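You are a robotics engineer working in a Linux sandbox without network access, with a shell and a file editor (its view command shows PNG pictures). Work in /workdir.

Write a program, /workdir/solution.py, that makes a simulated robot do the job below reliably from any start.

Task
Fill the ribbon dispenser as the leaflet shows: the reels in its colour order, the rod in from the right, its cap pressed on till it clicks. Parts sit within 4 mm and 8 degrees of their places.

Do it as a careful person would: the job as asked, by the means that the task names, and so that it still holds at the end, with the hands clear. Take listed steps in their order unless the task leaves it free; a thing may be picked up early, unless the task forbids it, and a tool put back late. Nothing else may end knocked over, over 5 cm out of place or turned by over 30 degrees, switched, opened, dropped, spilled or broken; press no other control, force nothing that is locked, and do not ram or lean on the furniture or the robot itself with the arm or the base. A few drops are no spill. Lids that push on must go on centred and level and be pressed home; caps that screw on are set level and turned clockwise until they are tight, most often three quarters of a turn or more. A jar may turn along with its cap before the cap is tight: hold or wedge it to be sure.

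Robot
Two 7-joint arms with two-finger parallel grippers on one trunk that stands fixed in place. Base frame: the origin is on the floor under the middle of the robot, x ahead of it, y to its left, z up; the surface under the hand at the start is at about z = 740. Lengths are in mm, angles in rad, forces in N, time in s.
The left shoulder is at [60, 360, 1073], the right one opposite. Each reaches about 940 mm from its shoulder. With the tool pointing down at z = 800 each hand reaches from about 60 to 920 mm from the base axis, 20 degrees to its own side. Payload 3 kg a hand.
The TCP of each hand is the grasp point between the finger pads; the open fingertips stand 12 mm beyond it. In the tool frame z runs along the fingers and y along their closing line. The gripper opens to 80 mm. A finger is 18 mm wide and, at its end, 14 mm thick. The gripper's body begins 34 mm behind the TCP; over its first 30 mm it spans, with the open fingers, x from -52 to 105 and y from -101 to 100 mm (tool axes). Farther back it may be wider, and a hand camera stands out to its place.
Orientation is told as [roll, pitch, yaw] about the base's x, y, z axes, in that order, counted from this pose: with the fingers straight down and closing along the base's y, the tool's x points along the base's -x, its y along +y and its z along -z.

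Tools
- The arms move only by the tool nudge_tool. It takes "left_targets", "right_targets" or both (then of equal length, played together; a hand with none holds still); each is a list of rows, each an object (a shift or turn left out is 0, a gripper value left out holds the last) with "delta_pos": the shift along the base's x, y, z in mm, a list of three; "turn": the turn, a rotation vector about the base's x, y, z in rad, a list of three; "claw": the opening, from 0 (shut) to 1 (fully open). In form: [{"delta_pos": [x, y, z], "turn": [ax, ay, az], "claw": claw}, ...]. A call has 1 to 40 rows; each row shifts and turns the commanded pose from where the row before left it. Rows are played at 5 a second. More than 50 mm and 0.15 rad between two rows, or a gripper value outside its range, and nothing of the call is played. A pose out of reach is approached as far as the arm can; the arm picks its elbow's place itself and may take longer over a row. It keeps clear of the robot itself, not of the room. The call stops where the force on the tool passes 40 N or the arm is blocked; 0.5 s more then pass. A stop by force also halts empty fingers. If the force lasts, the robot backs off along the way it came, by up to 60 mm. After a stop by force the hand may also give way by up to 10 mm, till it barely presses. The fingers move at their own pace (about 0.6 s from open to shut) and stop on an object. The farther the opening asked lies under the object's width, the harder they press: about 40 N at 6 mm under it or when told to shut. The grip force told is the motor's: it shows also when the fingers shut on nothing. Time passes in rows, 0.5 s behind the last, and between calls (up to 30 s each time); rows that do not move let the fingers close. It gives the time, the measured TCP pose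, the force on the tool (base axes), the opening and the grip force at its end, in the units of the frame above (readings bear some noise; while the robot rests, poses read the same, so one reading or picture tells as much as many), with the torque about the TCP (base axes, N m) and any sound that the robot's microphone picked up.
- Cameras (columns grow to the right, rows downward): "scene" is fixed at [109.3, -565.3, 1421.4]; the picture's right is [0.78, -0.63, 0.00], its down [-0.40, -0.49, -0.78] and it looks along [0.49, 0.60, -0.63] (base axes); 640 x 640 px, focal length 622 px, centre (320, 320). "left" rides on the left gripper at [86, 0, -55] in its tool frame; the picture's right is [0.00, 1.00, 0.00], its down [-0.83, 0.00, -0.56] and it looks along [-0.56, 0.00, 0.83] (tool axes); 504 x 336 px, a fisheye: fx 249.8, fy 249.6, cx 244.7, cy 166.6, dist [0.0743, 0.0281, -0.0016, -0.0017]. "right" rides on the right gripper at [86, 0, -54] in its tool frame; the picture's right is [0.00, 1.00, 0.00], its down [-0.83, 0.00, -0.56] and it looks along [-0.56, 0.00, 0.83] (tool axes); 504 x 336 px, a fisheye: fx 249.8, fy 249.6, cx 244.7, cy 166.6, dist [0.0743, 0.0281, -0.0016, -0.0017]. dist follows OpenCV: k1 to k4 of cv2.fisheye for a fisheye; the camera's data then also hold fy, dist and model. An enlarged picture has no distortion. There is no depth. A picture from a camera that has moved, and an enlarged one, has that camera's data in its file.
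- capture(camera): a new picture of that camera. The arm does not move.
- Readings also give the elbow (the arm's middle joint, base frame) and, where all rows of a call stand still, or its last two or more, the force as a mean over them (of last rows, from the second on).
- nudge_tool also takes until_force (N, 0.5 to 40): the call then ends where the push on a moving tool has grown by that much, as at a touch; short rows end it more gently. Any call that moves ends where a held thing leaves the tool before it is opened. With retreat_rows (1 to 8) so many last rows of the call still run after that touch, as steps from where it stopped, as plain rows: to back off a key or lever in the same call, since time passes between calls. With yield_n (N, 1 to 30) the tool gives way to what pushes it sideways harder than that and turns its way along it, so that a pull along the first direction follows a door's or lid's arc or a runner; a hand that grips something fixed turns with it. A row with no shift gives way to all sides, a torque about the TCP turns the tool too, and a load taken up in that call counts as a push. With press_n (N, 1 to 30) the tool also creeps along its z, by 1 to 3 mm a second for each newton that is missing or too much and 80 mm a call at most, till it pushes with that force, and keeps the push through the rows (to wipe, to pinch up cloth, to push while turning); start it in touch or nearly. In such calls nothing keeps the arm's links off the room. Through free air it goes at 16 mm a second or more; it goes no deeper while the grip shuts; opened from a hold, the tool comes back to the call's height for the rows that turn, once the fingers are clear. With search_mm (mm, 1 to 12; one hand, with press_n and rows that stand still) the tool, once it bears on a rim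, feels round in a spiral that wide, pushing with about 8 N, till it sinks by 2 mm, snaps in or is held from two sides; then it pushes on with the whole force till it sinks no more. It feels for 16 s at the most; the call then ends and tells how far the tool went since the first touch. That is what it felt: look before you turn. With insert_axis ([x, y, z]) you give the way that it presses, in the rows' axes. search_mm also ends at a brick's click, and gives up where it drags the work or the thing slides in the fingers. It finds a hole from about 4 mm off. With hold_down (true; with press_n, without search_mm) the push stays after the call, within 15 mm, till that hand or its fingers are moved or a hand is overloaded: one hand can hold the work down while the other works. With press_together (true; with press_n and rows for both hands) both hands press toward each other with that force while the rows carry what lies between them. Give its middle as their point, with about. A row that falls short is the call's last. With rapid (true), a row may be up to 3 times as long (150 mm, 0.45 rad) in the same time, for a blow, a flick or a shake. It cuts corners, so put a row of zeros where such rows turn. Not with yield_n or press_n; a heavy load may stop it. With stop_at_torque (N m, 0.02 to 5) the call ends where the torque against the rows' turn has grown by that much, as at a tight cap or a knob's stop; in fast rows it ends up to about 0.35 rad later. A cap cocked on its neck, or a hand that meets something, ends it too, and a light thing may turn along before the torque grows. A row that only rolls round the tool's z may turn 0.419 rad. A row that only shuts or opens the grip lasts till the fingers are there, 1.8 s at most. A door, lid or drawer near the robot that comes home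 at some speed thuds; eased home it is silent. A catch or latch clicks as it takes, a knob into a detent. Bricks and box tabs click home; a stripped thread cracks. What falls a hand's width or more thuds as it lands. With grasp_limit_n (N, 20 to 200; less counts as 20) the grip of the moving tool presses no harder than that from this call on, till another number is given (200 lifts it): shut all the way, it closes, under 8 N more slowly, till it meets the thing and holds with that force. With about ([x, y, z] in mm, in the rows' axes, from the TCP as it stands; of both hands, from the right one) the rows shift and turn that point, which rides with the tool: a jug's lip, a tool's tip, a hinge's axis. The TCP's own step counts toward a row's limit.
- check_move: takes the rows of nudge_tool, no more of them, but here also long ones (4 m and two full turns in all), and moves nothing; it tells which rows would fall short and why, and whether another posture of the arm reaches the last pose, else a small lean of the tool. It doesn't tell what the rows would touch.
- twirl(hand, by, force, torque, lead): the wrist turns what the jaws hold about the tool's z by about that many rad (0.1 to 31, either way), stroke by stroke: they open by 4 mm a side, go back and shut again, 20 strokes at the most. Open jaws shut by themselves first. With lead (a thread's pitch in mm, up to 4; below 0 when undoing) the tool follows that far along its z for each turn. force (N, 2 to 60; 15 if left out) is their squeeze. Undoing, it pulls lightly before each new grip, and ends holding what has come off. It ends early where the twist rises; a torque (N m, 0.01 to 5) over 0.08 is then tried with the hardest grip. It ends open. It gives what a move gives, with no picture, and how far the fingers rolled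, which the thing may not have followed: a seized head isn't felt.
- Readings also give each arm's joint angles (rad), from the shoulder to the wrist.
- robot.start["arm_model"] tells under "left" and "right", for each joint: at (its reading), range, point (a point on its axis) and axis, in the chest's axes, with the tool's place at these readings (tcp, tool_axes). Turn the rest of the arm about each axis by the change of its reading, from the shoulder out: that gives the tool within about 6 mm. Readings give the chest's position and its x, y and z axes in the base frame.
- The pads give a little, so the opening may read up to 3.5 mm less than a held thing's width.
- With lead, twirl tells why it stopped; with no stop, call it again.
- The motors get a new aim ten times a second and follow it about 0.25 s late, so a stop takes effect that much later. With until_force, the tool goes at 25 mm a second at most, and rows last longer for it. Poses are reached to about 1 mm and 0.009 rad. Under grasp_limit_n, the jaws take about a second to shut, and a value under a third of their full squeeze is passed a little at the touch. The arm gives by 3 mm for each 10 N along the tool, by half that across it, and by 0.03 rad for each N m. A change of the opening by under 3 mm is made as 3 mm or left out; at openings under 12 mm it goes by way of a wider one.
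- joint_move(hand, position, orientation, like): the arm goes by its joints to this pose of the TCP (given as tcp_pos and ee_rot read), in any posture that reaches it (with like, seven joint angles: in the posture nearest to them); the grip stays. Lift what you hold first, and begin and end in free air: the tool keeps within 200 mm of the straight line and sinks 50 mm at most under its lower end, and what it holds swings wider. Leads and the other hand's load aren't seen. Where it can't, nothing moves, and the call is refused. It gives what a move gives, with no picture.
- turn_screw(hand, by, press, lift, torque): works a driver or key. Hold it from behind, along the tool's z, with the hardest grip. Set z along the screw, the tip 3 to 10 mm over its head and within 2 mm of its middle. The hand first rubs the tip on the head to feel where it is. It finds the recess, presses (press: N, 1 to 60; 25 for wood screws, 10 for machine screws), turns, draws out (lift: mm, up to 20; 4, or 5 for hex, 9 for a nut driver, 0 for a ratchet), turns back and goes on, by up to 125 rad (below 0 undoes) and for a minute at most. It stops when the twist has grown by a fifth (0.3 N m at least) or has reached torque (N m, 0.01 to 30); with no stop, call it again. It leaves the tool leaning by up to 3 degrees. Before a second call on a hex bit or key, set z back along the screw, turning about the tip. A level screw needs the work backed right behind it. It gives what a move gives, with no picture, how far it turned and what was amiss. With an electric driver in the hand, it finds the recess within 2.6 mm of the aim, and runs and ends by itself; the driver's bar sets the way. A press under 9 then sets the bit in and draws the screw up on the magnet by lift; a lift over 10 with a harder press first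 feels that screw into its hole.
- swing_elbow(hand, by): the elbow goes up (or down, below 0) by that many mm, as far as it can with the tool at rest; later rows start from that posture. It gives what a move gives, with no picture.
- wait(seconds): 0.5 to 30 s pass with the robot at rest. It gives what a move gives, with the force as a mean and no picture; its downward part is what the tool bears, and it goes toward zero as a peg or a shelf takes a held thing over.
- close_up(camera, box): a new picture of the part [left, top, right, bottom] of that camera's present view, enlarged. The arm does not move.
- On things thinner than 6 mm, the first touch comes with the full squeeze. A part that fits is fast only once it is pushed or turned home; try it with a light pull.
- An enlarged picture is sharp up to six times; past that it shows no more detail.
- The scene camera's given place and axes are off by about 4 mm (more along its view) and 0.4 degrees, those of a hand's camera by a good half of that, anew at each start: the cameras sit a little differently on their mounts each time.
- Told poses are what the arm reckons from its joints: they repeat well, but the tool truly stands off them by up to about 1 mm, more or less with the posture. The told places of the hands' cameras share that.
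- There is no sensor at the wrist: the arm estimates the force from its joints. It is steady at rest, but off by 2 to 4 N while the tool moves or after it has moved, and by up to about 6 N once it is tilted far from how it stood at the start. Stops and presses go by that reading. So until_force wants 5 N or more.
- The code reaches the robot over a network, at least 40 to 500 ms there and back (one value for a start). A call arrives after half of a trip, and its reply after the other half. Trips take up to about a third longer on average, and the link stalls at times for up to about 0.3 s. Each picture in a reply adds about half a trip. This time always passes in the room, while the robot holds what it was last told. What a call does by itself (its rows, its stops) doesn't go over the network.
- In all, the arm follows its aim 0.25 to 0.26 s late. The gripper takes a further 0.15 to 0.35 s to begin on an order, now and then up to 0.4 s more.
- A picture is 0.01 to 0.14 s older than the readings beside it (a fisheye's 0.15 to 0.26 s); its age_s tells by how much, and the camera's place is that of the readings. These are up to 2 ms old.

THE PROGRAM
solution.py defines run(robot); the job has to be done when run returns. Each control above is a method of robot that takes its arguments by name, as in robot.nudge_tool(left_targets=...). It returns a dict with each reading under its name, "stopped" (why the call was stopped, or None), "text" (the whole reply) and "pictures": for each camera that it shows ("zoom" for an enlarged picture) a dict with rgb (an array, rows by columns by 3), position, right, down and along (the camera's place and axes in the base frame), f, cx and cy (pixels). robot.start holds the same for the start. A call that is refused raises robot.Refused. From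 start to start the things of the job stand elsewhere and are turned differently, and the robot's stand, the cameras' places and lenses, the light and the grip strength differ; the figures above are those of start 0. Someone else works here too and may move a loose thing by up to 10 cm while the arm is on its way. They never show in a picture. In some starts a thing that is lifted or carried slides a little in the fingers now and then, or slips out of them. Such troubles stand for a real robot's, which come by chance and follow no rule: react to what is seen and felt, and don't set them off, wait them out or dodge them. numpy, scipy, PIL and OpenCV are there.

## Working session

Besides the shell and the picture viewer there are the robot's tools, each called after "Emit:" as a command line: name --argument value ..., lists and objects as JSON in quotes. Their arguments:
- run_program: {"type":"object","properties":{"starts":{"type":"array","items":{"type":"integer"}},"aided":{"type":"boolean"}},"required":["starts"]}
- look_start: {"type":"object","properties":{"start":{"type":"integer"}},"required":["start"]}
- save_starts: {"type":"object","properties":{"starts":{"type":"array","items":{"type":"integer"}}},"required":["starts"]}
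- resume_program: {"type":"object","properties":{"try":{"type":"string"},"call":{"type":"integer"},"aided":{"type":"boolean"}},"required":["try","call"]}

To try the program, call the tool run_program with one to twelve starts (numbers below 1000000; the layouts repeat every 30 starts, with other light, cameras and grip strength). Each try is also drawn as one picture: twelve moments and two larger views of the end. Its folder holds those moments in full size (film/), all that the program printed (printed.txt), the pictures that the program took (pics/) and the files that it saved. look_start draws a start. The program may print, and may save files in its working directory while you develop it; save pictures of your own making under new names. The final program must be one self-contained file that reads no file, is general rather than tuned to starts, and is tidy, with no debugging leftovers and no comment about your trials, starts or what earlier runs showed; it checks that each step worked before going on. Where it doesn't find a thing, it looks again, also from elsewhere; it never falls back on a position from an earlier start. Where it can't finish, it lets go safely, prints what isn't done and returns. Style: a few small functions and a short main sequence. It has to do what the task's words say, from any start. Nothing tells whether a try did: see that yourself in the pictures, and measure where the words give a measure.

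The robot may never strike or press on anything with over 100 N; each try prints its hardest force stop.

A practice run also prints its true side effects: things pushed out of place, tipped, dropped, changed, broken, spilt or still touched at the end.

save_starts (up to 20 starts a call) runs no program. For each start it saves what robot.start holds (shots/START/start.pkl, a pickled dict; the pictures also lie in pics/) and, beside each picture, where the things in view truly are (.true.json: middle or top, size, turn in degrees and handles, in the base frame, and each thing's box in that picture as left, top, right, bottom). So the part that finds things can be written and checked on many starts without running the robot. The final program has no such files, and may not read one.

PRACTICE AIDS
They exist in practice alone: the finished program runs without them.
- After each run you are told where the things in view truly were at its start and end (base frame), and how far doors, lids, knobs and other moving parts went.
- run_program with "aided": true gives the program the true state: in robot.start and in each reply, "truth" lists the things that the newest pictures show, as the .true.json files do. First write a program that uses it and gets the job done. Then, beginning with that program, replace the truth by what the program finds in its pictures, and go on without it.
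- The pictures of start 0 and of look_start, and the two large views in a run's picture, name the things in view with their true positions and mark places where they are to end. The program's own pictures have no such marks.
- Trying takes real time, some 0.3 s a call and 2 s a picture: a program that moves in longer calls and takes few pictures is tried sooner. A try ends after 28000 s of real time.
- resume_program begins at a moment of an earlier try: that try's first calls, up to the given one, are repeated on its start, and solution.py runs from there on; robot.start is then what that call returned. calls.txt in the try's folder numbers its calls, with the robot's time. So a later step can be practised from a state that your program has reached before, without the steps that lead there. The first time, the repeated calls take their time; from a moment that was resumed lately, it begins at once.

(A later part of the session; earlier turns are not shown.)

```bash
cd /workdir && cat src/p4.py
```

```text
# ---------------------------------------------------------------- the parts and their grips

class Part:
    """A thing with its believed pose, which may ride with an arm or with the box.

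    rests: how it can lie, as (roll, height of its middle, range of yaw); wobble: how far it may tilt from that.
    turns: the turns that leave it looking the same.
    grips, tips: poses of the hand in its frame that can put it into the box, or tip it upright.
    """

    def __init__(self, name, shape, tint, rests, wobble=.1, turns=(), grips=(), tips=()):
        self.name, self.shape, self.tint, self.rests, self.wobble = name, shape, tint, rests, wobble
        self.turns, self.grips, self.tips, self.handled = turns, grips, tips, False
        self.place(frame(600, 0, MAT_HEIGHT), known=False)

    def place(self, pose, carrier=None, known=True):
        self.carrier, self.known = carrier, known
        self.local = inv(carrier.pose) @ pose if carrier else pose

    def correct(self, pose):
        """Takes over a measured pose, but for the turns that no picture shows."""
        if not self.turns:
            return self.place(frame(*figures(pose)[:4]))
        pose = min((pose @ turn for turn in self.turns), key=lambda turned: norm(turned - self.pose))
        if len(self.turns) > 2:
            pose = nudged(aligned(self.pose, pose[:3, 1]), (pose - self.pose)[:3, 3])
        self.place(pose, self.carrier)

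    @property
    def pose(self):
        return self.carrier.pose @ self.local if self.carrier else self.local

    @property
    def middle(self):
        return carried(self.pose, self.shape.middle)

    def pinches(self):
        """Grips along each of its axes, from all round, deep and shallow: to move it however it lies."""
        for axis, spin, depth in product((frame(), frame(yaw=90), frame(roll=90)), SPINS, (33, 16, 8)):
            x, y, z = carried(inv(axis @ spin), self.shape.points).T
            reached = z > z.max() - depth
            grip = axis @ spin @ frame(x[reached].mean(), 0, z.max() + 12 - depth)
            padded = reached & (abs(x - x[reached].mean()) < 8) & (z < z.max() + 18 - depth)
            if padded.any() and min(y[padded].max(), -y[padded].min()) > self.width(grip) / 2 - .5 < 36:
                yield grip

    def width(self, grip):
        return np.ptp(self.shape.corners @ grip[:3, 1])

    def opening(self, grip):
        return min(79, self.width(grip) + 16)


FLIPS = np.eye(4), frame(yaw=180)
SPINS = [frame(tilt=spin) for spin in range(0, 360, 15)]
ROD_GRIP = frame(y=-8, z=2, yaw=-90, tilt=45)


def new_divider():
    return Part('divider', DIVIDER, 'wood', [(0, 23.5, 180), (90, 2, 360)], 2, FLIPS,
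                [frame(z=19.5, tilt=tilt) for tilt in (0, -15, 15, -25)], [frame(y=13.5, z=3, yaw=90, tilt=62)])


def new_reel(colour):
    return Part(colour + ' reel', REEL, colour, [(0, 28, 180), (90, 10, 0)], 6, [a @ b for a in FLIPS for b in SPINS],
                [frame(tilt=tilt) @ frame(z=28) for tilt in (0, -20, 15)], [frame(y=6.5, z=1, yaw=90, tilt=62)])


def new_rod():
    return Part('rod', ROD, 'wood', [(0, 13, 360)], 2, SPINS, [ROD_GRIP])


def new_cap():
    return Part('cap', CAP, 'black', [(0, 11, 360), (90, 9, 0), (-90, 9, 0)], 10, SPINS,
                [frame(y=7.5, yaw=90, tilt=61), frame(y=7.5, z=3, yaw=90, tilt=45)],
                [frame(y=-15, z=5, yaw=-90, tilt=50)])


# ---------------------------------------------------------------- the bench: room to move, and finding things

HOVER = frame(z=60)
SIGHT = frame(25, 0, 110)
STATIONS = [frame(x, side * y, 205) for x, y in ((-130, 130), (65, 200), (-130, 380), (65, 420)) for side in (1, -1)]
ALL_ROUND = (-75, -25), (-40, -5), (0, -25), (0, 20), (40, -5), (75, -25)
POSSIBLE, LIKELY, SURE = .33, .57, .72


def cheapest(options):
    """The (cost, ...) options of finite cost without their costs, the cheapest first."""
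    return [option[1:] for option in sorted(options, key=lambda option: option[0]) if option[0] < np.inf]


class Bench:
    """What is known of the things on the table, and the means to look at them."""

    def __init__(self, robot):
        self.robot, self.arms = robot, [Arm(robot, 'left', 1), Arm(robot, 'right', -1)]
        self.box = Part('dispenser', BOX, 'white', [(0, 27, 60)])
        self.leaflet = Part('leaflet', LEAFLET, 'white', [(0, LEAFLET.middle[2] + TABLE_HEIGHT - MAT_HEIGHT, 50)])
        self.dividers, self.rod, self.cap = [new_divider() for _ in SLOTS], new_rod(), new_cap()
        self.reels = {colour: new_reel(colour) for colour in COLOURS}
        self.parts = [self.box, self.leaflet, *self.dividers, *self.reels.values(), self.rod, self.cap]
        self.holders, self.active = [], self.arms[0]
        self.mat = Shape([block((350, 900), (-350, 350), (0, 2000))], spacing=2000)

    def other(self, arm):
        return self.arms[arm is self.arms[0]]

    def bodies(self, but=None):
        """All known things as (shape, pose), but for one and what it carries."""
        return self.holders + [(part.shape, part.pose) for part in self.parts
                               if part.known and (but is None or but not in (part, part.carrier))]

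    def sunk(self, bodies):
        """How far the bodies reach under the mat or the table."""
        points = np.vstack([carried(pose, shape.corners) for shape, pose in bodies])
        return (np.where(self.mat.distance(points) < 5, MAT_HEIGHT, TABLE_HEIGHT) - points[:, 2]).max()

    def travel(self, arm, hand):
        """Goes up, over at the lowest height that is clear for the hand and its load, and down."""
        others = self.bodies(arm.held) + hand_bodies(self.other(arm).pose, self.other(arm).gap)
        for height in max(arm.pose[2, 3], hand[2, 3]) + np.arange(0, 250, 20):
            up, over = (frame(z=height - pose[2, 3]) @ pose for pose in (arm.pose, hand))
            way = (hand_bodies(pose, arm.gap) + ([(arm.held.shape, pose @ arm.held.local)] if arm.held else [])
                   for pose in [up, *steps(up, over, 25)])
            if all(self.sunk(bodies) < -10 and clear(bodies, others, 10) for bodies in way):
                return arm.move(up, over, hand)
        raise Mishap(f'the {arm.name} hand has no free way')

    def use(self, arm):
        """Sends the other arm out of the way."""
        self.active, other = arm, self.other(arm)
        if norm(other.pose - other.home) > 20:
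            other.go_home()
        if abs(arm.twist) > .7:
            arm.go_home()

    def visit(self, hands):
        """Takes an arm to one after another of these poses that is free, the easiest first."""
        options = [(arm.strain(hand) + norm(arm.pose - hand) / 200 + 2 * (arm is not self.active), arm, hand)
                   for arm in self.arms for hand in hands]
        for arm, hand in cheapest(options):
            if clear(hand_bodies(hand, arm.gap), self.bodies(), 20):
                self.use(arm)
                if arm.reaches(hand):
                    self.travel(arm, hand)
                    yield arm

    def match(self, view, part, pose, width):
        spread = width, width, 3, part.wobble, part.wobble, min(10, 60 * width / part.shape.radius)
        load = [(inner.shape, pose @ inner.local) for inner in self.parts if inner.carrier is part]
        return refine(view, part.shape, part.tint, pose, spread, self.bodies(part) + load)

    def likenesses(self, view, part, margin, within=np.inf):
        """(pose, quality) of what looks like the part, up to margin off the mat and within this of its last place."""
        step = 1.4 * part.shape.grain
        spots = block(np.arange(250, 1100, step), np.arange(-650, 650, step), (MAT_HEIGHT,))
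        spots = spots[(self.mat.distance(spots) < margin) & (norm((spots - part.middle)[:, :2], axis=1) < within)]
        spots[self.mat.distance(spots) > 5, 2] = TABLE_HEIGHT
        free = view.free_of(self.bodies(part))
        fits = [self.match(view, part, pose, part.shape.grain)
                for rest in part.rests for pose in guesses(view, free, part.shape, part.tint, rest, spots)]
        return sorted((fit for fit in fits if fit[1] > POSSIBLE and clear([(part.shape, fit[0])], self.bodies(part), -4)),
                      key=lambda fit: -fit[1])

    def watch(self, arm, part):
        """Measures a part anew in a close-up from where the arm is; tells whether it was there."""
        view = arm.look(carried(part.pose, part.shape.corners))
        pose, quality = self.match(view, part, part.pose, 3)
        fits = [(pose, quality + (.25 if part.carrier else .15 * part.known))]
        if fits[0][1] < .9 + .1 * (not part.known) and not part.carrier:
            fits += self.likenesses(view, part, np.inf, 30)
        pose, quality = max(fits, key=lambda fit: fit[1])
        if quality > SURE:
            part.correct(pose)
        return quality > SURE

    def inspect(self, part):
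        """Looks closely for a part where it is believed to be, from up to three sides."""
        if self.active.sees(part.middle) and self.watch(self.active, part):
            return True
        hands = [frame(*part.middle, yaw, tilt) @ SIGHT for yaw in (0, 45, -45, 90, -90) for tilt in (0, -25)]
        return any(self.watch(arm, part) for arm in islice(self.visit(hands), 3 if part.known else 2))

    def overviews(self, near):
        """Whole views from where the arm is and then from all over the table, the nearest first."""
        yield self.active.look()
        for hand in sorted((self.box.pose @ station for station in STATIONS), key=lambda pose: norm(pose[:3, 3] - near)):
            for arm in islice(self.visit([hand]), 1):
                yield arm.look()

    def find_fallen(self, part):
        """Looks from all round at the place where a part has fallen; tells whether it lies there, however turned."""
        self.inspect(self.box)
        hands = [frame(*part.middle[:2], MAT_HEIGHT + 40, *turn) @ SIGHT for turn in ALL_ROUND]
        views = [arm.look() for hand in hands for arm in islice(self.visit([hand]), 1)]
        fits, bodies = [], self.bodies(part)
        for pose in tumbles(views, bodies, part.shape, part.tint, part.middle) if views else []:
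            for view, width in zip(2 * views, np.geomspace(2, .5, 2 * len(views))):
                pose = refine(view, part.shape, part.tint, pose, width * np.array((1, 1, 1, 2, 2, 2)), bodies)[0]
            fits.append((pose, np.median([Edges(view, part.shape, part.tint, pose, bodies).quality() for view in views])))
        pose, quality = max(fits, key=lambda fit: fit[1], default=(None, 0))
        if quality > LIKELY:
            part.place(pose)
        return quality > LIKELY

    def search(self, part, views, margin):
        """Looks closely at what resembles a part in the views; tells whether it is found."""
        last = part.pose
        for view in views:
            for pose, _ in self.likenesses(view, part, margin)[:2]:
                part.place(pose, known=False)
                if self.inspect(part):
                    return True
                part.place(last, known=False)
        return False

    def locate(self, part, views=()):
        """Confirms where a part is, or else searches for it: where it may have fallen, on the mat, on the table."""
        if part.known and self.inspect(part):
            return
        part.place(part.pose, known=False)
        if not (part.handled and self.find_fallen(part) or any(
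                self.search(part, chain(views, self.overviews(part.middle)), margin)
                for margin in (10 if part.tint in ('wood', 'white') else 150, 500))):
            raise Mishap(f'the {part.name} cannot be found')


# ---------------------------------------------------------------- getting to know the bench

def calibrate(bench, arm):
    """Learns from views of the box how the arm's camera sits and how it shows the mat's grey."""
    box, sightings = bench.box, []
    bench.use(arm)
    for yaw, tilt in (0, 0), (0, -20), (0, 20), (70, 10), (-70, 10):
        hand = box.pose @ frame(z=30, yaw=yaw, tilt=tilt) @ SIGHT
        if arm.strain(hand) < np.inf and arm.reaches(hand):
            bench.travel(arm, hand)
            if not sightings:
                view, mat = arm.look(), carried(box.pose, block(np.arange(-75, -45, 3), np.arange(-60, 60, 3), (0,)))
                arm.grey = arm.grey * np.median(view.colours(view.pixels(mat)), axis=0)
            view = arm.look(carried(box.pose, BOX.corners))
            pose, quality = refine(view, BOX, 'white', box.pose, (5, 5, 5, 1, 1, 2))
            if quality > LIKELY:
                sightings.append((view, pose))
    if len(sightings) < 3:
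        raise Mishap('the dispenser is not where it was seen')
    arm.mount = mount_from(sightings)
    view, pose = sightings[-1]
    box.place(frame(*(view.told @ arm.mount @ inv(view.camera) @ pose)[:2, 3], MAT_HEIGHT, figures(pose)[3]))


def read_order(bench):
    """The reels' colours from left to right, as the leaflet's view from above shows them."""
    leaflet = bench.leaflet
    for arm in bench.visit([bench.box.pose @ frame(x, y, 230, tilt=-30) for x in (-60, -120) for y in (0, -60, 60)]):
        fits = bench.likenesses(arm.look(), leaflet, 400)
        if not fits or fits[0][1] < LIKELY:
            continue
        leaflet.place(fits[0][0])
        view = arm.look(carried(leaflet.pose, np.vstack(BANDS)))
        options = []
        for shift in range(-12, 13, 2):
            colours = view.colours(view.pixels(carried(leaflet.pose @ frame(y=shift), BANDS)))
            shares = {colour: tinted(colours, colour).mean(1) for colour in COLOURS}
            options += [(min(shares[colour][k] for k, colour in enumerate(order)), order)
                        for order in permutations(COLOURS)]
        share, order = max(options)
        if share > .5:
            return order
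    raise Mishap('the leaflet cannot be read')


def survey(bench):
    """Finds every thing and gives the order of the colours."""
    for arm in sorted(bench.arms, key=lambda arm: arm.side * arm.pose[1, 3]):
        bench.travel(arm, frame(420, 200 * arm.side, 1000, tilt=-10))
        pixels = arm.look().lens['rgb'][:200].reshape(-1, 3)
        arm.grey = np.percentile(pixels[np.ptp(pixels, axis=1) < .3 * pixels.max(1)], 40, axis=0)
    views = [arm.look() for arm in bench.arms]
    bench.mat = mat_in(views)
    bench.locate(bench.box, views)
    for arm in bench.arms:
        arm.home[1, 3] = bench.box.pose[1, 3] + 400 * arm.side
    for arm in bench.active, bench.other(bench.active):
        calibrate(bench, arm)
    order = read_order(bench)
    views = [arm.look() for station in STATIONS[:4] for arm in islice(bench.visit([bench.box.pose @ station]), 1)]
    bench.mat = mat_in(views)
    for part in bench.parts[2:]:
        bench.locate(part, views)
        if part in (*bench.dividers, bench.rod):
            bench.holders.append((STANDS if part is bench.rod else RAILS, part.pose))
    return order
```

```bash
cd /workdir && cat src/p5.py; cat src/shim.py
```

```text
# ---------------------------------------------------------------- taking and putting down

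def hand_for(bench, part, pose, grip):
    """The hand's pose for a grip on the part at this pose, raised if it would touch the mat."""
    hand = levelled(pose) @ grip
    return frame(z=max(0, 1.3 + bench.sunk(hand_bodies(hand, part.opening(grip))))) @ hand


def above(hand):
    """The pose from which a hand comes down square to its closing line."""
    return nudged(hand, unit((0, 0, 1) - hand[2, 1] * hand[:3, 1]) * HOVER[2, 3])


def has_room(bench, part, pose, grip, margin):
    hand = hand_for(bench, part, pose, grip)
    return (hand[2, 3] - (levelled(pose) @ grip)[2, 3] < 5
            and clear(hand_bodies(hand, part.opening(grip)), bench.bodies(part), margin))


def holds(bench, part, pose, grips, goal=None):
    """The eight easiest (arm, turned pose, grip) that have room at the part's pose and that reach the goal."""
    options = cheapest((arm.strain(turned @ grip) + (0 if goal is None else arm.strain(goal @ grip)), arm, turned, grip)
                       for turned in levelled(pose) @ part.turns for arm in bench.arms for grip in grips)
    return islice((option for margin in (8, 1.5) for option in options if has_room(bench, part, *option[1:], margin)), 8)


def free_spots(bench, arm, part, grip, pose):
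    """Poses on the mat, tilted like this one, where the arm can put the part; the nearest and easiest first."""
    places = block(np.arange(300, 900, 20), np.arange(-500, 500, 20), (MAT_HEIGHT,))
    lie = nudged(pose, -np.r_[pose[:2, 3], carried(pose, part.shape.corners)[:, 2].min()])
    turns = [frame(yaw=yaw) @ lie for yaw in range(0, 360, 30)]
    spots = [nudged(turn, place) for place in places[bench.mat.distance(places) < -35] for turn in turns]
    for spot, in cheapest((arm.strain(spot @ grip) + norm((spot - part.pose)[:2, 3]) / 80, spot) for spot in spots):
        if (bench.mat.distance(carried(spot, part.shape.corners)).max() < -15
                and clear([(part.shape, spot)], bench.bodies(part), 20) and has_room(bench, part, spot, grip, 10)):
            yield spot


def ways(bench, part, goal):
    """Holds on a part with where they take it: to the goal; else upright to a free spot; else there as it is."""
    for hold in holds(bench, part, part.pose, part.grips, goal):
        yield *hold, goal
    for arm, pose, grip in holds(bench, part, part.pose, part.tips):
        spots = islice(free_spots(bench, arm, part, grip, frame()), 30)
        for spot in islice((spot for spot in spots if any(holds(bench, part, spot, part.grips, goal))), 2):
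            yield arm, pose, grip, spot
    for arm, pose, grip in holds(bench, part, part.pose, list(part.pinches())):
        for spot in islice(free_spots(bench, arm, part, grip, pose), 2):
            yield arm, pose, grip, spot


def plan(bench, part, goal):
    """The arm, the grip and the end of the first way that is within reach."""
    for arm, pose, grip, spot in ways(bench, part, goal):
        bench.use(arm)
        hand = hand_for(bench, part, pose, grip)
        if arm.reaches(above(hand), hand, HOVER @ hand, HOVER @ spot @ grip, spot @ grip):
            part.place(pose)
            return arm, grip, spot
    raise Mishap(f'there is no way to take the {part.name}')


def take(bench, arm, part, grip):
    """Looks at the part once more from above it, then feels down to it and grips it."""
    hand = hand_for(bench, part, part.pose, grip)
    bench.travel(arm, above(hand))
    arm.open(part.opening(grip))
    if not bench.watch(arm, part) or apart(FINGERS[0], hand_for(bench, part, part.pose, grip), hand) > 10:
        raise Mishap(f'the {part.name} has moved')
    hand = hand_for(bench, part, part.pose, grip)
    arm.aim(above(hand))
    if arm.feel(hand, 5) > 3:
        raise Mishap(f'the fingers met something on the way to the {part.name}')
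    arm.aim(hand)
    arm.play([{'claw': 0}] + 3 * [STILL])
    if not max(1.5, part.width(grip) - 6) < arm.gap < part.width(grip) + 3:
        arm.open(part.opening(grip))
        raise Mishap(f'the fingers missed the {part.name}')
    part.place(levelled(part.pose), arm)
    part.local[1, 3], arm.held, arm.held_gap = 0, part, arm.gap


def check_hold(bench, arm):
    """Measures how the part sits in the fingers now."""
    part, axes, fits = arm.held, arm.pose[:3, :3], []
    view = arm.look(carried(part.pose, part.shape.corners))
    for pitch in 0, 15, -15, 30, -30:
        start = nudged(part.pose, (0, 0, 0, 0, pitch, 0), axes)
        fits.append(refine(view, part.shape, part.tint, start, (4, .7, 4, 1, 6, 1), bench.bodies(part), axes))
        if fits[-1][1] > .65:
            break
    pose, quality = max(fits, key=lambda fit: fit[1])
    if quality < .45:
        raise Mishap(f'the {part.name} does not sit in the fingers as it should')
    part.correct(pose)


def release(arm, pose, carrier=None):
    """Opens the fingers, leaving the part at this pose, and lifts them clear."""
    part, arm.held = arm.held, None
    part.place(pose, carrier)
    arm.open(min(80, arm.gap + 11))
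    arm.move(HOVER @ arm.pose)


def put_down(bench, arm, spot):
    part, raised = arm.held, frame(z=20)
    bench.travel(arm, raised @ spot @ inv(part.local))
    check_hold(bench, arm)
    hand = spot @ inv(part.local)
    if bench.sunk(hand_bodies(hand, arm.gap)) > 2 or arm.strain(hand) == np.inf:
        raise Mishap(f'the {part.name} has turned in the fingers')
    arm.move(raised @ hand)
    arm.feel(frame(z=-5) @ hand, 1.5, 6)
    release(arm, spot)


# ---------------------------------------------------------------- putting in

def follow_box(bench, arm):
    """Measures the box with this arm's camera; tells how far it has moved since it was last seen."""
    box, last = bench.box, bench.box.pose
    if not bench.watch(arm, box):
        fits = bench.likenesses(arm.look(), box, 50, 150)
        if not fits:
            raise Mishap('the dispenser is not where it was seen')
        box.place(fits[0][0])
    return apart(BOX, box.pose, last)


def hover_over(bench, arm, place):
    """Carries the part to above a place in the box's frame, and measures the box and the part there."""
    for _ in range(3):
        bench.travel(arm, HOVER @ bench.box.pose @ place @ inv(arm.held.local))
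        if follow_box(bench, arm) < 8:
            return check_hold(bench, arm)
    raise Mishap('the dispenser does not stay in its place')


def lower_in(bench, arm, seat):
    """Lowers a divider or a reel as far as the fingers have room, and lets go."""
    part = arm.held
    bench.travel(arm, bench.box.pose @ frame(x=-70) @ HOVER @ seat @ inv(part.local))  # Not over the other parts.
    for _ in range(3):
        hover_over(bench, arm, seat)
        hand = bench.box.pose @ seat @ inv(part.local)
        arm.aim(HOVER @ hand, part.local[:3, 3])
        for _ in range(30):
            if not clear(hand_bodies(hand, arm.gap + 11), bench.bodies(part), 1.5):
                hand = frame(z=1) @ hand
        if arm.feel(hand, 2.5) < 3:
            release(arm, bench.box.pose @ seat, bench.box)
            return arm.move(frame(y=-35) @ arm.pose)  # Seen edge-on, its depth would hardly show.
    raise Mishap(f'the {part.name} does not go in')


def back_out(bench, arm):
    """Draws a held rod or cap outward along the axle till it is clear of the box."""
    for _ in range(10):
        if arm.held in (bench.rod, bench.cap) and not clear([(arm.held.shape, arm.held.pose)], [(BOX, bench.box.pose)], 14):
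            arm.feel(nudged(arm.pose, 20 * arm.side * bench.box.pose[:3, 1]), 4, 20)


def watch_rod(bench, watcher):
    """Measures the held rod's slope from the side."""
    rod = bench.rod
    view = watcher.look(carried(rod.pose, ROD.corners))
    pose, quality = refine(view, ROD, 'wood', rod.pose, (.2, .5, .7, 2, .1, .1), bench.bodies(rod), bench.box.pose[:3, :3])
    if quality > LIKELY:
        rod.correct(pose)


def thread_in(bench, arm, seat):
    """Pushes the rod in bit by bit while the other hand's camera watches it and the box, which a jam would shift."""
    rod, box, watcher = arm.held, bench.box, bench.other(arm)

    def hand_at(short):
        return box.pose @ seat @ frame(y=-short) @ inv(rod.local)

    back_out(bench, arm)
    hover_over(bench, arm, seat @ frame(y=-30))
    bench.travel(arm, hand_at(185))
    bench.travel(watcher, box.pose @ frame(-140, -30, 125, tilt=-30))
    check_hold(bench, arm)
    goal = box.pose @ seat
    if follow_box(bench, watcher) > 5:
        raise Mishap('the dispenser has moved')
    rod.place(nudged(rod.pose, (box.pose @ seat - goal)[:3, 3]), arm)  # What the two arms' frames differ by.
    short, jams = 185, 0
    while short > -1:
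        if short > 60:
            watch_rod(bench, watcher)
        arm.aim(hand_at(short), carried(rod.local, (0, min(171, short), 0)))
        short = max(-1, short - (15 if short > 160 else 22))
        stuck = arm.feel(hand_at(short), 3, 10) > 3
        if follow_box(bench, watcher) > 4 or stuck:
            jams += 1
            if jams > 3:
                raise Mishap('the rod does not go in')
            check_hold(bench, arm)
            short = 10 - (inv(box.pose @ seat) @ rod.pose)[1, 3]
    release(arm, box.pose @ seat, box)


def squeeze(bench, step):
    """Moves both hands along the rod toward each other."""
    shift = step / 3 * bench.box.pose[:3, 1]
    reply = bench.robot.nudge_tool(**{arm.name + '_targets': 3 * [{'delta_pos': (-arm.side * shift).tolist()}] + [STILL]
                                      for arm in bench.arms})
    for arm in bench.arms:
        arm.read(reply)


def press_on(bench, arm, seat):
    """Presses the cap onto the rod's tip till it clicks, while the other hand holds the rod's head."""
    cap, box, backer, before = arm.held, bench.box, bench.other(arm), seat @ frame(y=20)
    hover_over(bench, arm, before)
    arm.move(box.pose @ before @ inv(cap.local))
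    take(bench, backer, bench.rod, ROD_GRIP)
    try:
        for _ in range(3):
            follow_box(bench, arm)
            check_hold(bench, arm)
            arm.aim(box.pose @ before @ inv(cap.local), cap.local[:3, 3])
            idle, arm.clicked = arm.force, False
            arm.feel(box.pose @ seat @ frame(y=-8) @ inv(cap.local), 1.2)
            for _ in range(20):
                if not arm.clicked and (arm.force - idle) @ box.pose[:3, 1] < 28:
                    squeeze(bench, 1.5)
            for _ in range(20):
                if (arm.force - idle) @ box.pose[:3, 1] > 4:
                    squeeze(bench, -1.5)
            if arm.clicked:
                return release(arm, box.pose @ seat, box)
            arm.feel(box.pose @ before @ inv(cap.local), 3, 15)
    finally:
        if backer.held:
            release(backer, bench.rod.pose, box)
    raise Mishap('the cap does not click')


# ---------------------------------------------------------------- the job

def let_go(bench, arm):
    """Puts a held part down on a free spot of the mat, or failing that right under the hand."""
    part = arm.held
    try:
        back_out(bench, arm)
        for spot in islice(free_spots(bench, arm, part, inv(part.local), part.pose), 1):
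            put_down(bench, arm, spot)
    except Mishap as mishap:
        print('While putting down:', mishap)
    if arm.held:
        arm.feel(frame(z=TABLE_HEIGHT - arm.pose[2, 3]) @ arm.pose, 3, 6)
        release(arm, part.pose)


def persist(bench, tries, step):
    """Repeats a step, with emptied hands, till it goes through without a mishap."""
    for left in reversed(range(tries)):
        try:
            return step()
        except (Mishap, bench.robot.Refused) as mishap:
            print('Mishap:', mishap)
            for arm in bench.arms:
                with suppress(Mishap, bench.robot.Refused):
                    if arm.held:
                        let_go(bench, arm)
            if not left:
                raise Mishap(mishap)


def seated(bench, part, seat):
    """Looks for a part that has been handled; tells whether it is in its seat."""
    if part.carrier:
        bench.locate(bench.box)
    bench.locate(part)
    error = inv(bench.box.pose @ seat) @ part.pose
    return norm(error[:3, 3] / (5, 3.5, 3.5)) < 1 and abs(error[1, 1]) > .98


def fit(bench, part, seat, put_in):
    """Brings a part to its seat in the box, first tipping it over or shifting it if it lies badly for that."""
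    for _ in range(5):
        if part.handled and seated(bench, part, seat):
            return part.place(part.pose, bench.box)
        part.handled = True
        goal = bench.box.pose @ seat
        arm, grip, spot = plan(bench, part, goal)
        take(bench, arm, part, grip)
        if spot is goal:
            put_in(bench, arm, seat)
        else:
            put_down(bench, arm, spot)
    raise Mishap(f'the {part.name} does not come to its place')


def run(robot):
    bench, left = Bench(robot), ['everything']
    try:
        order = persist(bench, 3, lambda: survey(bench))
        jobs = [(divider, frame(y=y, z=29.5), lower_in) for divider, y in zip(bench.dividers, SLOTS)]
        jobs += [(bench.reels[colour], frame(y=y, z=AXLE), lower_in) for colour, y in zip(order, BAYS)]
        jobs += [(bench.rod, frame(y=-WALL - 9, z=AXLE), thread_in), (bench.cap, frame(y=WALL + 9, z=AXLE), press_on)]
        left = [job[0].name for job in jobs]
        for job in jobs:
            persist(bench, 6, lambda: fit(bench, *job))
            left.pop(0)
        print('The dispenser is filled:', ', '.join(order))
    except Mishap:
        print('Not done:', ', '.join(left))
    for arm in bench.arms:
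        with suppress(Mishap, robot.Refused):
            arm.go_home()


# ======================= dev shim
import sys as _sys, time as _time, os as _os, pickle as _pk, builtins as _bi, traceback as _tb
np.set_printoptions(precision=1, suppress=True, linewidth=250)
_log = open('log.txt', 'w', buffering=1); _st = dict(t=0, truth=[], n=0, pic=0, bench=None); _t0 = _time.time()
def L(*a): _bi.print('[%d t%.0f cpu%.0f]' % (_st['n'], _st['t'], _time.process_time()), *a, file=_log)
def print(*a): L('PRINT', *a); _bi.print(*a)
_moves = []; _rng = np.random.default_rng(int(_time.time() * 1e6) % 2**31)
class _R:
    def __init__(s, r): s.r = r; s.start = r.start; s.Refused = r.Refused
    def __getattr__(s, k):
        def f(**kw):
            b = _st['bench']
            if k == 'nudge_tool' and b and _st.get('travel'):
                for arm in b.arms:
                    p = arm.held; key = arm.name + '_targets'
                    if p and key in kw and not getattr(p, 'dropped', 0) and len(kw[key]) > 5 and _rng.random() < INJECT.get(p.name.split()[-1] + ('' if p.name[-4:] != 'reel' or arm.gap < 30 else 'flat'), 0):
                        p.dropped = 1; rows = kw[key]; i = _rng.integers(0, len(rows) - 3)
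                        r = s.r.nudge_tool(**{key: rows[:i] + [dict(rows[i], claw=min(1, (arm.gap + 8) / 80))] + rows[i + 1:i + 3]}); _st['n'] += 1
                        L('INJECT', p.name, 'row', i, 'of', len(rows), 'hand in box frame', carried(inv(b.box.pose), r[arm.name + '_tcp_pos']), [l for l in r['text'].split('\n') if 'heard' in l])
                        kw = {key: [{'claw': 0}] + 4 * [STILL]}
            r = getattr(s.r, k)(**kw); _st['n'] += 1; _st['t'] = r.get('t', _st['t'])
            for h in ('left', 'right'):
                if k == 'nudge_tool' and h + '_targets' in kw: _moves.append((_st['n'], h, kw[h + '_targets'], r[h + '_tcp_pos'], r[h + '_ee_rot'], r['stopped'], 'until_force' in kw, r[h + '_contact_force'], r[h + '_finger_gap'], r[h + '_elbow'], r[h + '_joint angles']))
            if k == 'joint_move': L('untwist', kw['hand'], [m[10] for m in _moves if m[1] == kw['hand']][-1], r[kw['hand'] + '_joint angles'], r['stopped'])
            if r.get('truth'): _st['truth'] = r['truth']
            if k in ('capture', 'close_up'): _st['pic'] = _st['n']
            x = [l for l in r['text'].split('\n') if any(w in l for w in ('heard', 'stopped', 'reach', 'short')) and 'every row is in reach' not in l]
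            if x: L(k, [a for a in kw if 'targets' in a], ' | '.join(y[:110] for y in x), *[(h, r.get(h + '_tcp_pos'), r.get(h + '_contact_force'), r.get(h + '_finger_gap')) for h in ('left', 'right') if h + '_targets' in kw])
            return r
        return f
_NM = {BOX: 'ribbon dispenser', LEAFLET: 'ribbon dispenser leaflet', ROD: 'wooden rod', CAP: 'end cap', DIVIDER: 'divider', REEL: 'ribbon reel'}
def _err(shape, pose):
    c = carried(pose, shape.middle); T = [t for t in _st['truth'] if t['name'] == _NM[shape]]
    if not T: return ''
    t = min(T, key=lambda t: norm(c - t['centre'])); return 'err %s (y%s t%s)' % (c - t['centre'], t['yaw'], t['tilt'])
_fits = []; _refine = refine; _saved = []
def refine(view, shape, tint, pose, spread, bodies=(), axes=np.eye(3)):
    p, q = _refine(view, shape, tint, pose, spread, bodies, axes); _fits.append((view, shape, tint, pose, p, q, spread, list(bodies), axes)); return p, q
def _report(tag):
    if not _fits: return
    view, shape, tint, p0, p, q, spread, bodies, axes = max(_fits, key=lambda f: f[5]); n = getattr(view, 'n', 0)
    L(tag, 'pic', n, _NM[shape].split()[-1], tint, 'q', ' '.join('%.2f' % f[5] for f in _fits[:1] + sorted(_fits[1:], key=lambda f: -f[5])[:3]), 'at', figures(p), 'moved %.1f' % apart(shape, p, p0), _err(shape, p))
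    names = {id(v): k for k, v in globals().items() if isinstance(v, Shape)}; names.update({id(f): 'FINGERS[%d]' % k for k, f in enumerate(FINGERS)})
    _saved.append(dict(tag=tag, n=n, shape=names[id(shape)], tint=tint, p0=_fits[0][3], p=p, q=q, spread=_fits[0][6], axes=axes, mount=inv(view.told) @ view.camera, grey=view.grey0,
                       bodies=[(names[id(a)], b) for a, b in bodies], hand=[(names[id(a)], b) for a, b in view.bodies], truth=_st['truth']))
    _fits.clear()
_look = Arm.look
def _look2(s, *a):
    _report('fit'); v = _look(s, *a); v.n = _st['pic']; v.grey0 = s.grey; return v
Arm.look = _look2
def _wrap(owner, name, before=None, after=None):
    f = owner[name] if isinstance(owner, dict) else getattr(owner, name)
    def g(*a, **k):
        if before: before(*a)
        try: r = f(*a, **k)
        except Mishap as m:
            _report(name); L('MISHAP in', name, m); raise
        if after: after(r, *a)
        return r
    owner.__setitem__(name, g) if isinstance(owner, dict) else setattr(owner, name, g)
G = globals()
_wrap(Bench, 'watch', after=lambda r, b, arm, part: _report('watch ' + arm.name + (' ok' if r else ' FAIL')))
_wrap(Bench, 'likenesses', after=lambda r, b, v, part, *a: (_report('search') if len(a) < 2 or a[1] > 30 else None))
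_wrap(Bench, 'find_fallen', after=lambda r, b, part: (_fits.clear(), L('FALLEN', r, figures(inv(b.box.pose) @ part.pose), _err(part.shape, part.pose))))
_tumbles = tumbles; _cases = []
def tumbles(views, bodies, shape, tint, near):
    names = {id(v): k for k, v in globals().items() if isinstance(v, Shape)}; names.update({id(f): 'FINGERS[%d]' % k for k, f in enumerate(FINGERS)})
    _cases.append(dict(views=[dict(n=v.n, mount=inv(v.told) @ v.camera, grey=v.grey0, hand=[(names[id(a)], b) for a, b in v.bodies]) for v in views], bodies=[(names[id(a)], b) for a, b in bodies], shape=names[id(shape)], tint=tint, near=near, truth=_st['truth']))
    _pk.dump(_cases, open('cases.pkl', 'wb'))
    return _tumbles(views, bodies, shape, tint, near)
_wrap(Bench, 'locate', before=lambda b, part, *a: L('locate', part.name))
_wrap(Bench, '__init__', after=lambda r, b, *a: _st.update(bench=b))
_wrap(G, 'check_hold', after=lambda r, b, arm: (_report('hold'), L('  grip', figures(inv(arm.held.local)), 'gap', arm.gap)))
_wrap(G, 'calibrate', after=lambda r, b, arm: (_report('fit'), L('mount', arm.name, figures(arm.mount), 'grey', arm.grey, 'box', figures(b.box.pose))))
_wrap(G, 'read_order', after=lambda r, b: L('order', r))
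_wrap(G, 'mat_in', after=lambda r, v: L('mat', r.corners[::2, :2].tolist()))
_wrap(G, 'plan', after=lambda r, b, part, goal: L('PLAN', part.name, r[0].name, 'hand', figures(hand_for(b, part, part.pose, r[1])), 'to', figures(r[2] @ r[1]), 'final' if r[2] is goal else 'regrasp', 'w %.0f' % part.width(r[1])))
_wrap(G, 'take', after=lambda r, b, arm, part, grip: L('took', part.name, 'gap', arm.gap, figures(arm.pose)))
_wrap(G, 'release', before=lambda arm, *a: (_report('fit'), L('release', figures(arm.pose), 'F', arm.force)))
_wrap(G, 'fit', after=lambda r, b, part, seat, f: L('SEATED', part.name, figures(part.local), 'apart %.1f' % apart(part.shape, part.local, seat)))
_wrap(G, 'squeeze', after=lambda r, b, step: L('squeeze', step, *[(a.pose[:3, 3], a.force) for a in b.arms]))
_wrap(Arm, 'aim', after=lambda r, arm, hand, point=(0, 0, 0): L('  aim', carried(arm.pose, point) - carried(hand, point), figures(inv(hand) @ arm.pose)[3:]))
_wrap(Arm, 'feel', after=lambda r, arm, hand, *a: L('  feel left %.1f' % r, (arm.pose - hand)[:3, 3], 'F', arm.force))
_travel = Bench.travel
def _travel2(*a):
    _st['travel'] = 1
    try: return _travel(*a)
    finally: _st['travel'] = 0
Bench.travel = _travel2
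_fit0 = fit
def fit(bench, part, *a):
    if STOP and STOP in part.name: raise KeyboardInterrupt
    try: return _fit0(bench, part, *a)
    except Mishap as m:
        if 'cannot be found' in str(m) and QUICK: raise KeyboardInterrupt
        raise
_wrap(G, 'watch_rod', after=lambda r, *a: _report('rod'))
_run = run
def run(robot):
    try: _run(_R(robot))
    except KeyboardInterrupt: pass
    except BaseException:
        L(_tb.format_exc()); raise
    finally:
        L('END real %.0f' % (_time.time() - _t0)); _pk.dump(_moves, open('moves.pkl', 'wb')); _pk.dump(_saved, open('fits.pkl', 'wb'))
```

```bash
cd /workdir && ls runs | tr '\n' ' '; echo; grep -H "PRINT" runs/01[3-6]*/log.txt | cut -c1-170
```

```text
002_start1 004_start0 005_start0 006_start0 007_start0 008_start0 009_start0 010_start0 011_start1 011_start12 011_start21 011_start26 011_start28 011_start3 011_start5 011_start9 012_start0 013_start0 013_start1 013_start10 013_start2 013_start3 013_start4 013_start5 013_start9 014_start0 015_start0 015_start1 015_start10 015_start12 015_start21 015_start4 015_start5 015_start9 016_start10 016_start12 016_start2 016_start3 016_start5 016_start6 016_start7 016_start8 017_start11 017_start13 017_start14 017_start15 017_start2 017_start5 018_start14 018_start16 018_start17 018_start18 018_start19 018_start20 
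runs/013_start0/log.txt:[483 t788 cpu40] PRINT Trying again: there is no way to take the rod
runs/013_start0/log.txt:[485 t788 cpu40] PRINT Trying again: there is no way to take the rod
runs/013_start0/log.txt:[487 t788 cpu41] PRINT Trying again: there is no way to take the rod
runs/013_start0/log.txt:[489 t788 cpu41] PRINT Trying again: there is no way to take the rod
runs/013_start0/log.txt:[491 t788 cpu41] PRINT Trying again: there is no way to take the rod
runs/013_start0/log.txt:[493 t788 cpu41] PRINT Trying again: there is no way to take the rod
runs/013_start0/log.txt:[495 t788 cpu41] PRINT Trying again: there is no way to take the rod
runs/013_start0/log.txt:[497 t788 cpu41] PRINT Trying again: there is no way to take the rod
runs/013_start0/log.txt:[499 t788 cpu41] PRINT Trying again: there is no way to take the rod
runs/013_start0/log.txt:[501 t788 cpu41] PRINT Stopped because the rod does not come to its place. Not done: rod, cap
runs/013_start1/log.txt:[191 t371 cpu35] PRINT Trying again: the red reel slipped from the fingers
runs/013_start1/log.txt:[372 t719 cpu42] PRINT Trying again: stopped in row 16 (right hand): the arm was blocked (forearm on something outside); the commanded pose is now
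runs/013_start1/log.txt:[373 t722 cpu42] PRINT Stopped because stopped in row 5 (right hand): the arm was blocked; the commanded pose is now the measured one. Not done: p
runs/013_start10/log.txt:[1 t4 cpu1] PRINT Stopped because stopped in row 19 (left hand): the force on the tool passed its limit at 56 N (the readings are from after the 
runs/013_start2/log.txt:[484 t868 cpu42] PRINT Trying again: there is no way to take the rod
runs/013_start2/log.txt:[486 t868 cpu42] PRINT Trying again: there is no way to take the rod
runs/013_start2/log.txt:[488 t868 cpu42] PRINT Trying again: there is no way to take the rod
runs/013_start2/log.txt:[490 t868 cpu42] PRINT Trying again: there is no way to take the rod
runs/013_start2/log.txt:[492 t868 cpu43] PRINT Trying again: there is no way to take the rod
runs/013_start2/log.txt:[494 t868 cpu43] PRINT Trying again: there is no way to take the rod
runs/013_start2/log.txt:[496 t868 cpu43] PRINT Trying again: there is no way to take the rod
runs/013_start2/log.txt:[498 t868 cpu43] PRINT Trying again: there is no way to take the rod
runs/013_start2/log.txt:[500 t868 cpu43] PRINT Trying again: there is no way to take the rod
runs/013_start2/log.txt:[502 t868 cpu43] PRINT Stopped because the rod does not come to its place. Not done: rod, cap
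runs/013_start3/log.txt:[260 t442 cpu33] PRINT Trying again: the yellow reel has moved
runs/013_start3/log.txt:[328 t548 cpu37] PRINT Trying again: the green reel does not sit in the fingers as it should
runs/013_start3/log.txt:[330 t554 cpu37] PRINT While putting down: the green reel does not sit in the fingers as it should
runs/013_start3/log.txt:[538 t878 cpu43] PRINT Trying again: there is no way to take the rod
runs/013_start3/log.txt:[540 t878 cpu44] PRINT Trying again: there is no way to take the rod
runs/013_start3/log.txt:[542 t878 cpu44] PRINT Trying again: there is no way to take the rod
runs/013_start3/log.txt:[544 t878 cpu44] PRINT Trying again: there is no way to take the rod
runs/013_start3/log.txt:[546 t878 cpu44] PRINT Trying again: there is no way to take the rod
runs/013_start3/log.txt:[548 t878 cpu44] PRINT Trying again: there is no way to take the rod
runs/013_start3/log.txt:[550 t878 cpu44] PRINT Trying again: there is no way to take the rod
runs/013_start3/log.txt:[552 t878 cpu44] PRINT Trying again: there is no way to take the rod
runs/013_start3/log.txt:[554 t878 cpu45] PRINT Trying again: there is no way to take the rod
runs/013_start3/log.txt:[556 t878 cpu45] PRINT Stopped because the rod does not come to its place. Not done: rod, cap
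runs/013_start4/log.txt:[78 t128 cpu19] PRINT Stopped because the right hand has no free way. Not done: everything
runs/013_start5/log.txt:[49 t82 cpu4] PRINT Stopped because the right hand fell short. Not done: everything
runs/013_start9/log.txt:[452 t786 cpu41] PRINT Trying again: the dispenser is not where it was seen
runs/013_start9/log.txt:[482 t834 cpu44] PRINT Stopped because stopped in row 8 (right hand): the arm was blocked; the commanded pose is now the measured one. Not done: r
runs/015_start0/log.txt:[541 t898 cpu44] PRINT The dispenser is filled: red, yellow, green, blue, pink
runs/015_start1/log.txt:[244 t492 cpu40] PRINT Mishap: the yellow reel slipped from the fingers
runs/015_start1/log.txt:[346 t693 cpu44] PRINT Mishap: the fingers missed the blue reel
runs/015_start1/log.txt:[525 t1012 cpu56] PRINT Mishap: the cap has moved
runs/015_start1/log.txt:[577 t1108 cpu57] PRINT The dispenser is filled: red, yellow, green, blue, pink
runs/015_start10/log.txt:[113 t218 cpu34] PRINT Mishap: stopped in row 19 (right hand): the arm was blocked (forearm on something outside); the commanded pose is now the 
runs/015_start10/log.txt:[560 t1007 cpu47] PRINT The dispenser is filled: red, yellow, green, blue, pink
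runs/015_start12/log.txt:[308 t551 cpu46] PRINT Mishap: the green reel does not sit in the fingers as it should
runs/015_start12/log.txt:[310 t558 cpu47] PRINT While putting down: the green reel does not sit in the fingers as it should
runs/015_start12/log.txt:[368 t660 cpu49] PRINT Mishap: the blue reel slipped from the fingers
runs/015_start12/log.txt:[538 t922 cpu55] PRINT Mishap: there is no way to take the cap
runs/015_start12/log.txt:[566 t964 cpu59] PRINT Mishap: there is no way to take the cap
runs/015_start12/log.txt:[570 t968 cpu59] PRINT Mishap: there is no way to take the cap
runs/015_start12/log.txt:[571 t968 cpu60] PRINT Mishap: there is no way to take the cap
runs/015_start12/log.txt:[572 t968 cpu60] PRINT Mishap: there is no way to take the cap
runs/015_start12/log.txt:[573 t968 cpu60] PRINT Mishap: there is no way to take the cap
runs/015_start12/log.txt:[573 t968 cpu60] PRINT Not done: cap
runs/015_start21/log.txt:[285 t554 cpu40] PRINT Mishap: the green reel does not sit in the fingers as it should
runs/015_start21/log.txt:[288 t563 cpu41] PRINT While putting down: the green reel does not sit in the fingers as it should
runs/015_start21/log.txt:[494 t917 cpu47] PRINT Mishap: there is no way to take the cap
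runs/015_start21/log.txt:[499 t930 cpu47] PRINT Mishap: there is no way to take the cap
runs/015_start21/log.txt:[546 t1016 cpu48] PRINT The dispenser is filled: red, yellow, green, blue, pink
runs/015_start4/log.txt:[532 t866 cpu57] PRINT Mishap: the rod has moved
runs/015_start4/log.txt:[592 t974 cpu60] PRINT The dispenser is filled: red, yellow, green, blue, pink
runs/015_start9/log.txt:[509 t894 cpu45] PRINT The dispenser is filled: red, yellow, green, blue, pink
runs/016_start10/log.txt:[482 t896 cpu31] PRINT Mishap: the cap slipped from the fingers
runs/016_start10/log.txt:[670 t1212 cpu59] PRINT Mishap: the cap cannot be found
runs/016_start10/log.txt:[845 t1511 cpu83] PRINT Mishap: the cap cannot be found
runs/016_start10/log.txt:[1042 t1866 cpu110] PRINT Mishap: the cap cannot be found
runs/016_start10/log.txt:[1221 t2177 cpu133] PRINT Mishap: the cap cannot be found
runs/016_start10/log.txt:[1398 t2509 cpu154] PRINT Mishap: the cap cannot be found
runs/016_start10/log.txt:[1398 t2509 cpu154] PRINT Not done: cap
runs/016_start12/log.txt:[273 t496 cpu27] PRINT Mishap: the green reel does not sit in the fingers as it should
runs/016_start12/log.txt:[275 t502 cpu27] PRINT While putting down: the green reel does not sit in the fingers as it should
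runs/016_start12/log.txt:[321 t590 cpu29] PRINT Mishap: the blue reel has moved
runs/016_start12/log.txt:[562 t987 cpu35] PRINT The dispenser is filled: red, yellow, green, blue, pink
runs/016_start2/log.txt:[157 t297 cpu23] PRINT Mishap: there is no way to take the divider
runs/016_start2/log.txt:[159 t297 cpu24] PRINT Mishap: there is no way to take the divider
runs/016_start2/log.txt:[161 t297 cpu24] PRINT Mishap: there is no way to take the divider
runs/016_start2/log.txt:[163 t297 cpu24] PRINT Mishap: there is no way to take the divider
runs/016_start2/log.txt:[165 t297 cpu24] PRINT Mishap: there is no way to take the divider
runs/016_start2/log.txt:[167 t297 cpu24] PRINT Mishap: there is no way to take the divider
runs/016_start2/log.txt:[167 t297 cpu24] PRINT Not done: divider, divider, red reel, yellow reel, green reel, blue reel, pink reel, rod, cap
runs/016_start3/log.txt:[186 t319 cpu23] PRINT Mishap: the fingers missed the red reel
runs/016_start3/log.txt:[295 t496 cpu26] PRINT Mishap: the green reel does not sit in the fingers as it should
runs/016_start3/log.txt:[297 t503 cpu26] PRINT While putting down: the green reel does not sit in the fingers as it should
runs/016_start3/log.txt:[530 t870 cpu32] PRINT Mishap: the rod has moved
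runs/016_start3/log.txt:[583 t961 cpu34] PRINT The dispenser is filled: red, yellow, green, blue, pink
runs/016_start5/log.txt:[413 t692 cpu84] PRINT Mishap: stopped in row 23 (right hand): the arm was blocked (forearm on something outside); the commanded pose is now the m
runs/016_start5/log.txt:[414 t693 cpu84] PRINT Mishap: stopped in row 5 (right hand): the arm was blocked (forearm on something outside); the commanded pose is now the me
runs/016_start5/log.txt:[415 t696 cpu84] PRINT Mishap: stopped in row 4 (right hand): the arm was blocked (forearm on something outside); the commanded pose is now the me
runs/016_start5/log.txt:[415 t696 cpu84] PRINT Not done: everything
runs/016_start6/log.txt:[229 t406 cpu24] PRINT Mishap: the red reel slipped from the fingers
runs/016_start6/log.txt:[240 t422 cpu25] PRINT Mishap: the red reel slipped from the fingers
runs/016_start6/log.txt:[353 t631 cpu29] PRINT Mishap: the blue reel does not sit in the fingers as it should
runs/016_start6/log.txt:[355 t637 cpu29] PRINT While putting down: the blue reel does not sit in the fingers as it should
runs/016_start6/log.txt:[571 t989 cpu34] PRINT The dispenser is filled: red, yellow, green, blue, pink
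runs/016_start7/log.txt:[281 t526 cpu24] PRINT Mishap: the green reel does not sit in the fingers as it should
runs/016_start7/log.txt:[283 t533 cpu25] PRINT While putting down: the green reel does not sit in the fingers as it should
runs/016_start7/log.txt:[314 t592 cpu26] PRINT Mishap: the green reel slipped from the fingers
runs/016_start7/log.txt:[353 t662 cpu28] PRINT Mishap: the blue reel does not sit in the fingers as it should
runs/016_start7/log.txt:[355 t668 cpu28] PRINT While putting down: the blue reel does not sit in the fingers as it should
runs/016_start7/log.txt:[554 t1009 cpu34] PRINT The dispenser is filled: red, yellow, green, blue, pink
runs/016_start8/log.txt:[486 t856 cpu34] PRINT Mishap: the cap has moved
runs/016_start8/log.txt:[532 t930 cpu37] PRINT The dispenser is filled: red, yellow, green, blue, pink
```

```bash
cd /workdir && cat lay.py | head -40; cat t20.py; ls runs/016_start10 runs/016_start10/film | head -40
```

```text
import json,pickle,numpy as np
for s in range(30):
    T={}
    for c in ['scene','left','right']:
        for t in json.load(open(f'shots/{s}/pics/000_{c}.true.json'))['things']:
            T[(t['name'],tuple(t['centre']))]=t
    d=pickle.load(open(f'shots/{s}/start.pkl','rb'))
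    print('==',s,'scene',d['pictures']['scene']['position'],'L',d['left_tcp_pos'],'R',d['right_tcp_pos'],d['chest position'])
    for n in ['ribbon dispenser board','ribbon dispenser','ribbon dispenser leaflet','wooden rod','end cap','divider','ribbon reel']:
        print('  ',n[-9:],' '.join('(%d,%d,%d|%d)'%(*t['centre'],t['yaw']) for k,t in T.items() if k[0]==n), set(tuple(t['size']) for k,t in T.items() if k[0]==n) if s<2 else '')
    o=[k for k in T if k[0] not in ['ribbon dispenser board','ribbon dispenser','ribbon dispenser leaflet','wooden rod','end cap','divider','ribbon reel']]
    if o: print(o)
"""t20.py RUN... : redo find_fallen offline"""
import sys,time
from ov import *
def cases(run):
    for c in pickle.load(open(f'/workdir/runs/{run}/cases.pkl','rb')):
        yield c,[viewof(run,v) for v in c['views']],[(eval(a),b) for a,b in c['bodies']]
if __name__=='__main__':
    ims=[]
    for arg in sys.argv[1:]:
        run,k=arg.split(':'); c,views,bodies=list(cases(run))[int(k)]; shape=eval(c['shape']); tint=c['tint']
        t=time.time(); P=tumbles(views,bodies,shape,tint,c['near']); print(arg,len(views),'views, t %.1f'%(time.time()-t))
        fits=[]
        for pose in P:
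            p0=pose
            for view, width in zip(2 * views, np.geomspace(2, .5, 2 * len(views))):
                pose = refine(view, shape, tint, pose, width * np.array((1, 1, 1, 2, 2, 2)), bodies)[0]
            q=[Edges(view, shape, tint, pose, bodies).quality() for view in views]; fits.append((np.median(q),pose))
            print('  ',figures(p0),figures(pose),np.array(q))
        best=max(fits,key=lambda f:f[0])[1]
        ims+=[draw(v,shape,best,bodies,tint=tint) for v in views[:3]]
    save(ims,'/workdir/v/m.png',3)
runs/016_start10:
calls.txt
film
film.png
fits.pkl
log.txt
moves.pkl
pics
printed.txt
solution.py

runs/016_start10/film:
00_0s.png
01_50s.png
02_138s.png
03_231s.png
04_363s.png
05_567s.png
06_867s.png
07_1067s.png
08_1319s.png
09_1624s.png
10_2228s.png
11_2514s.png
```

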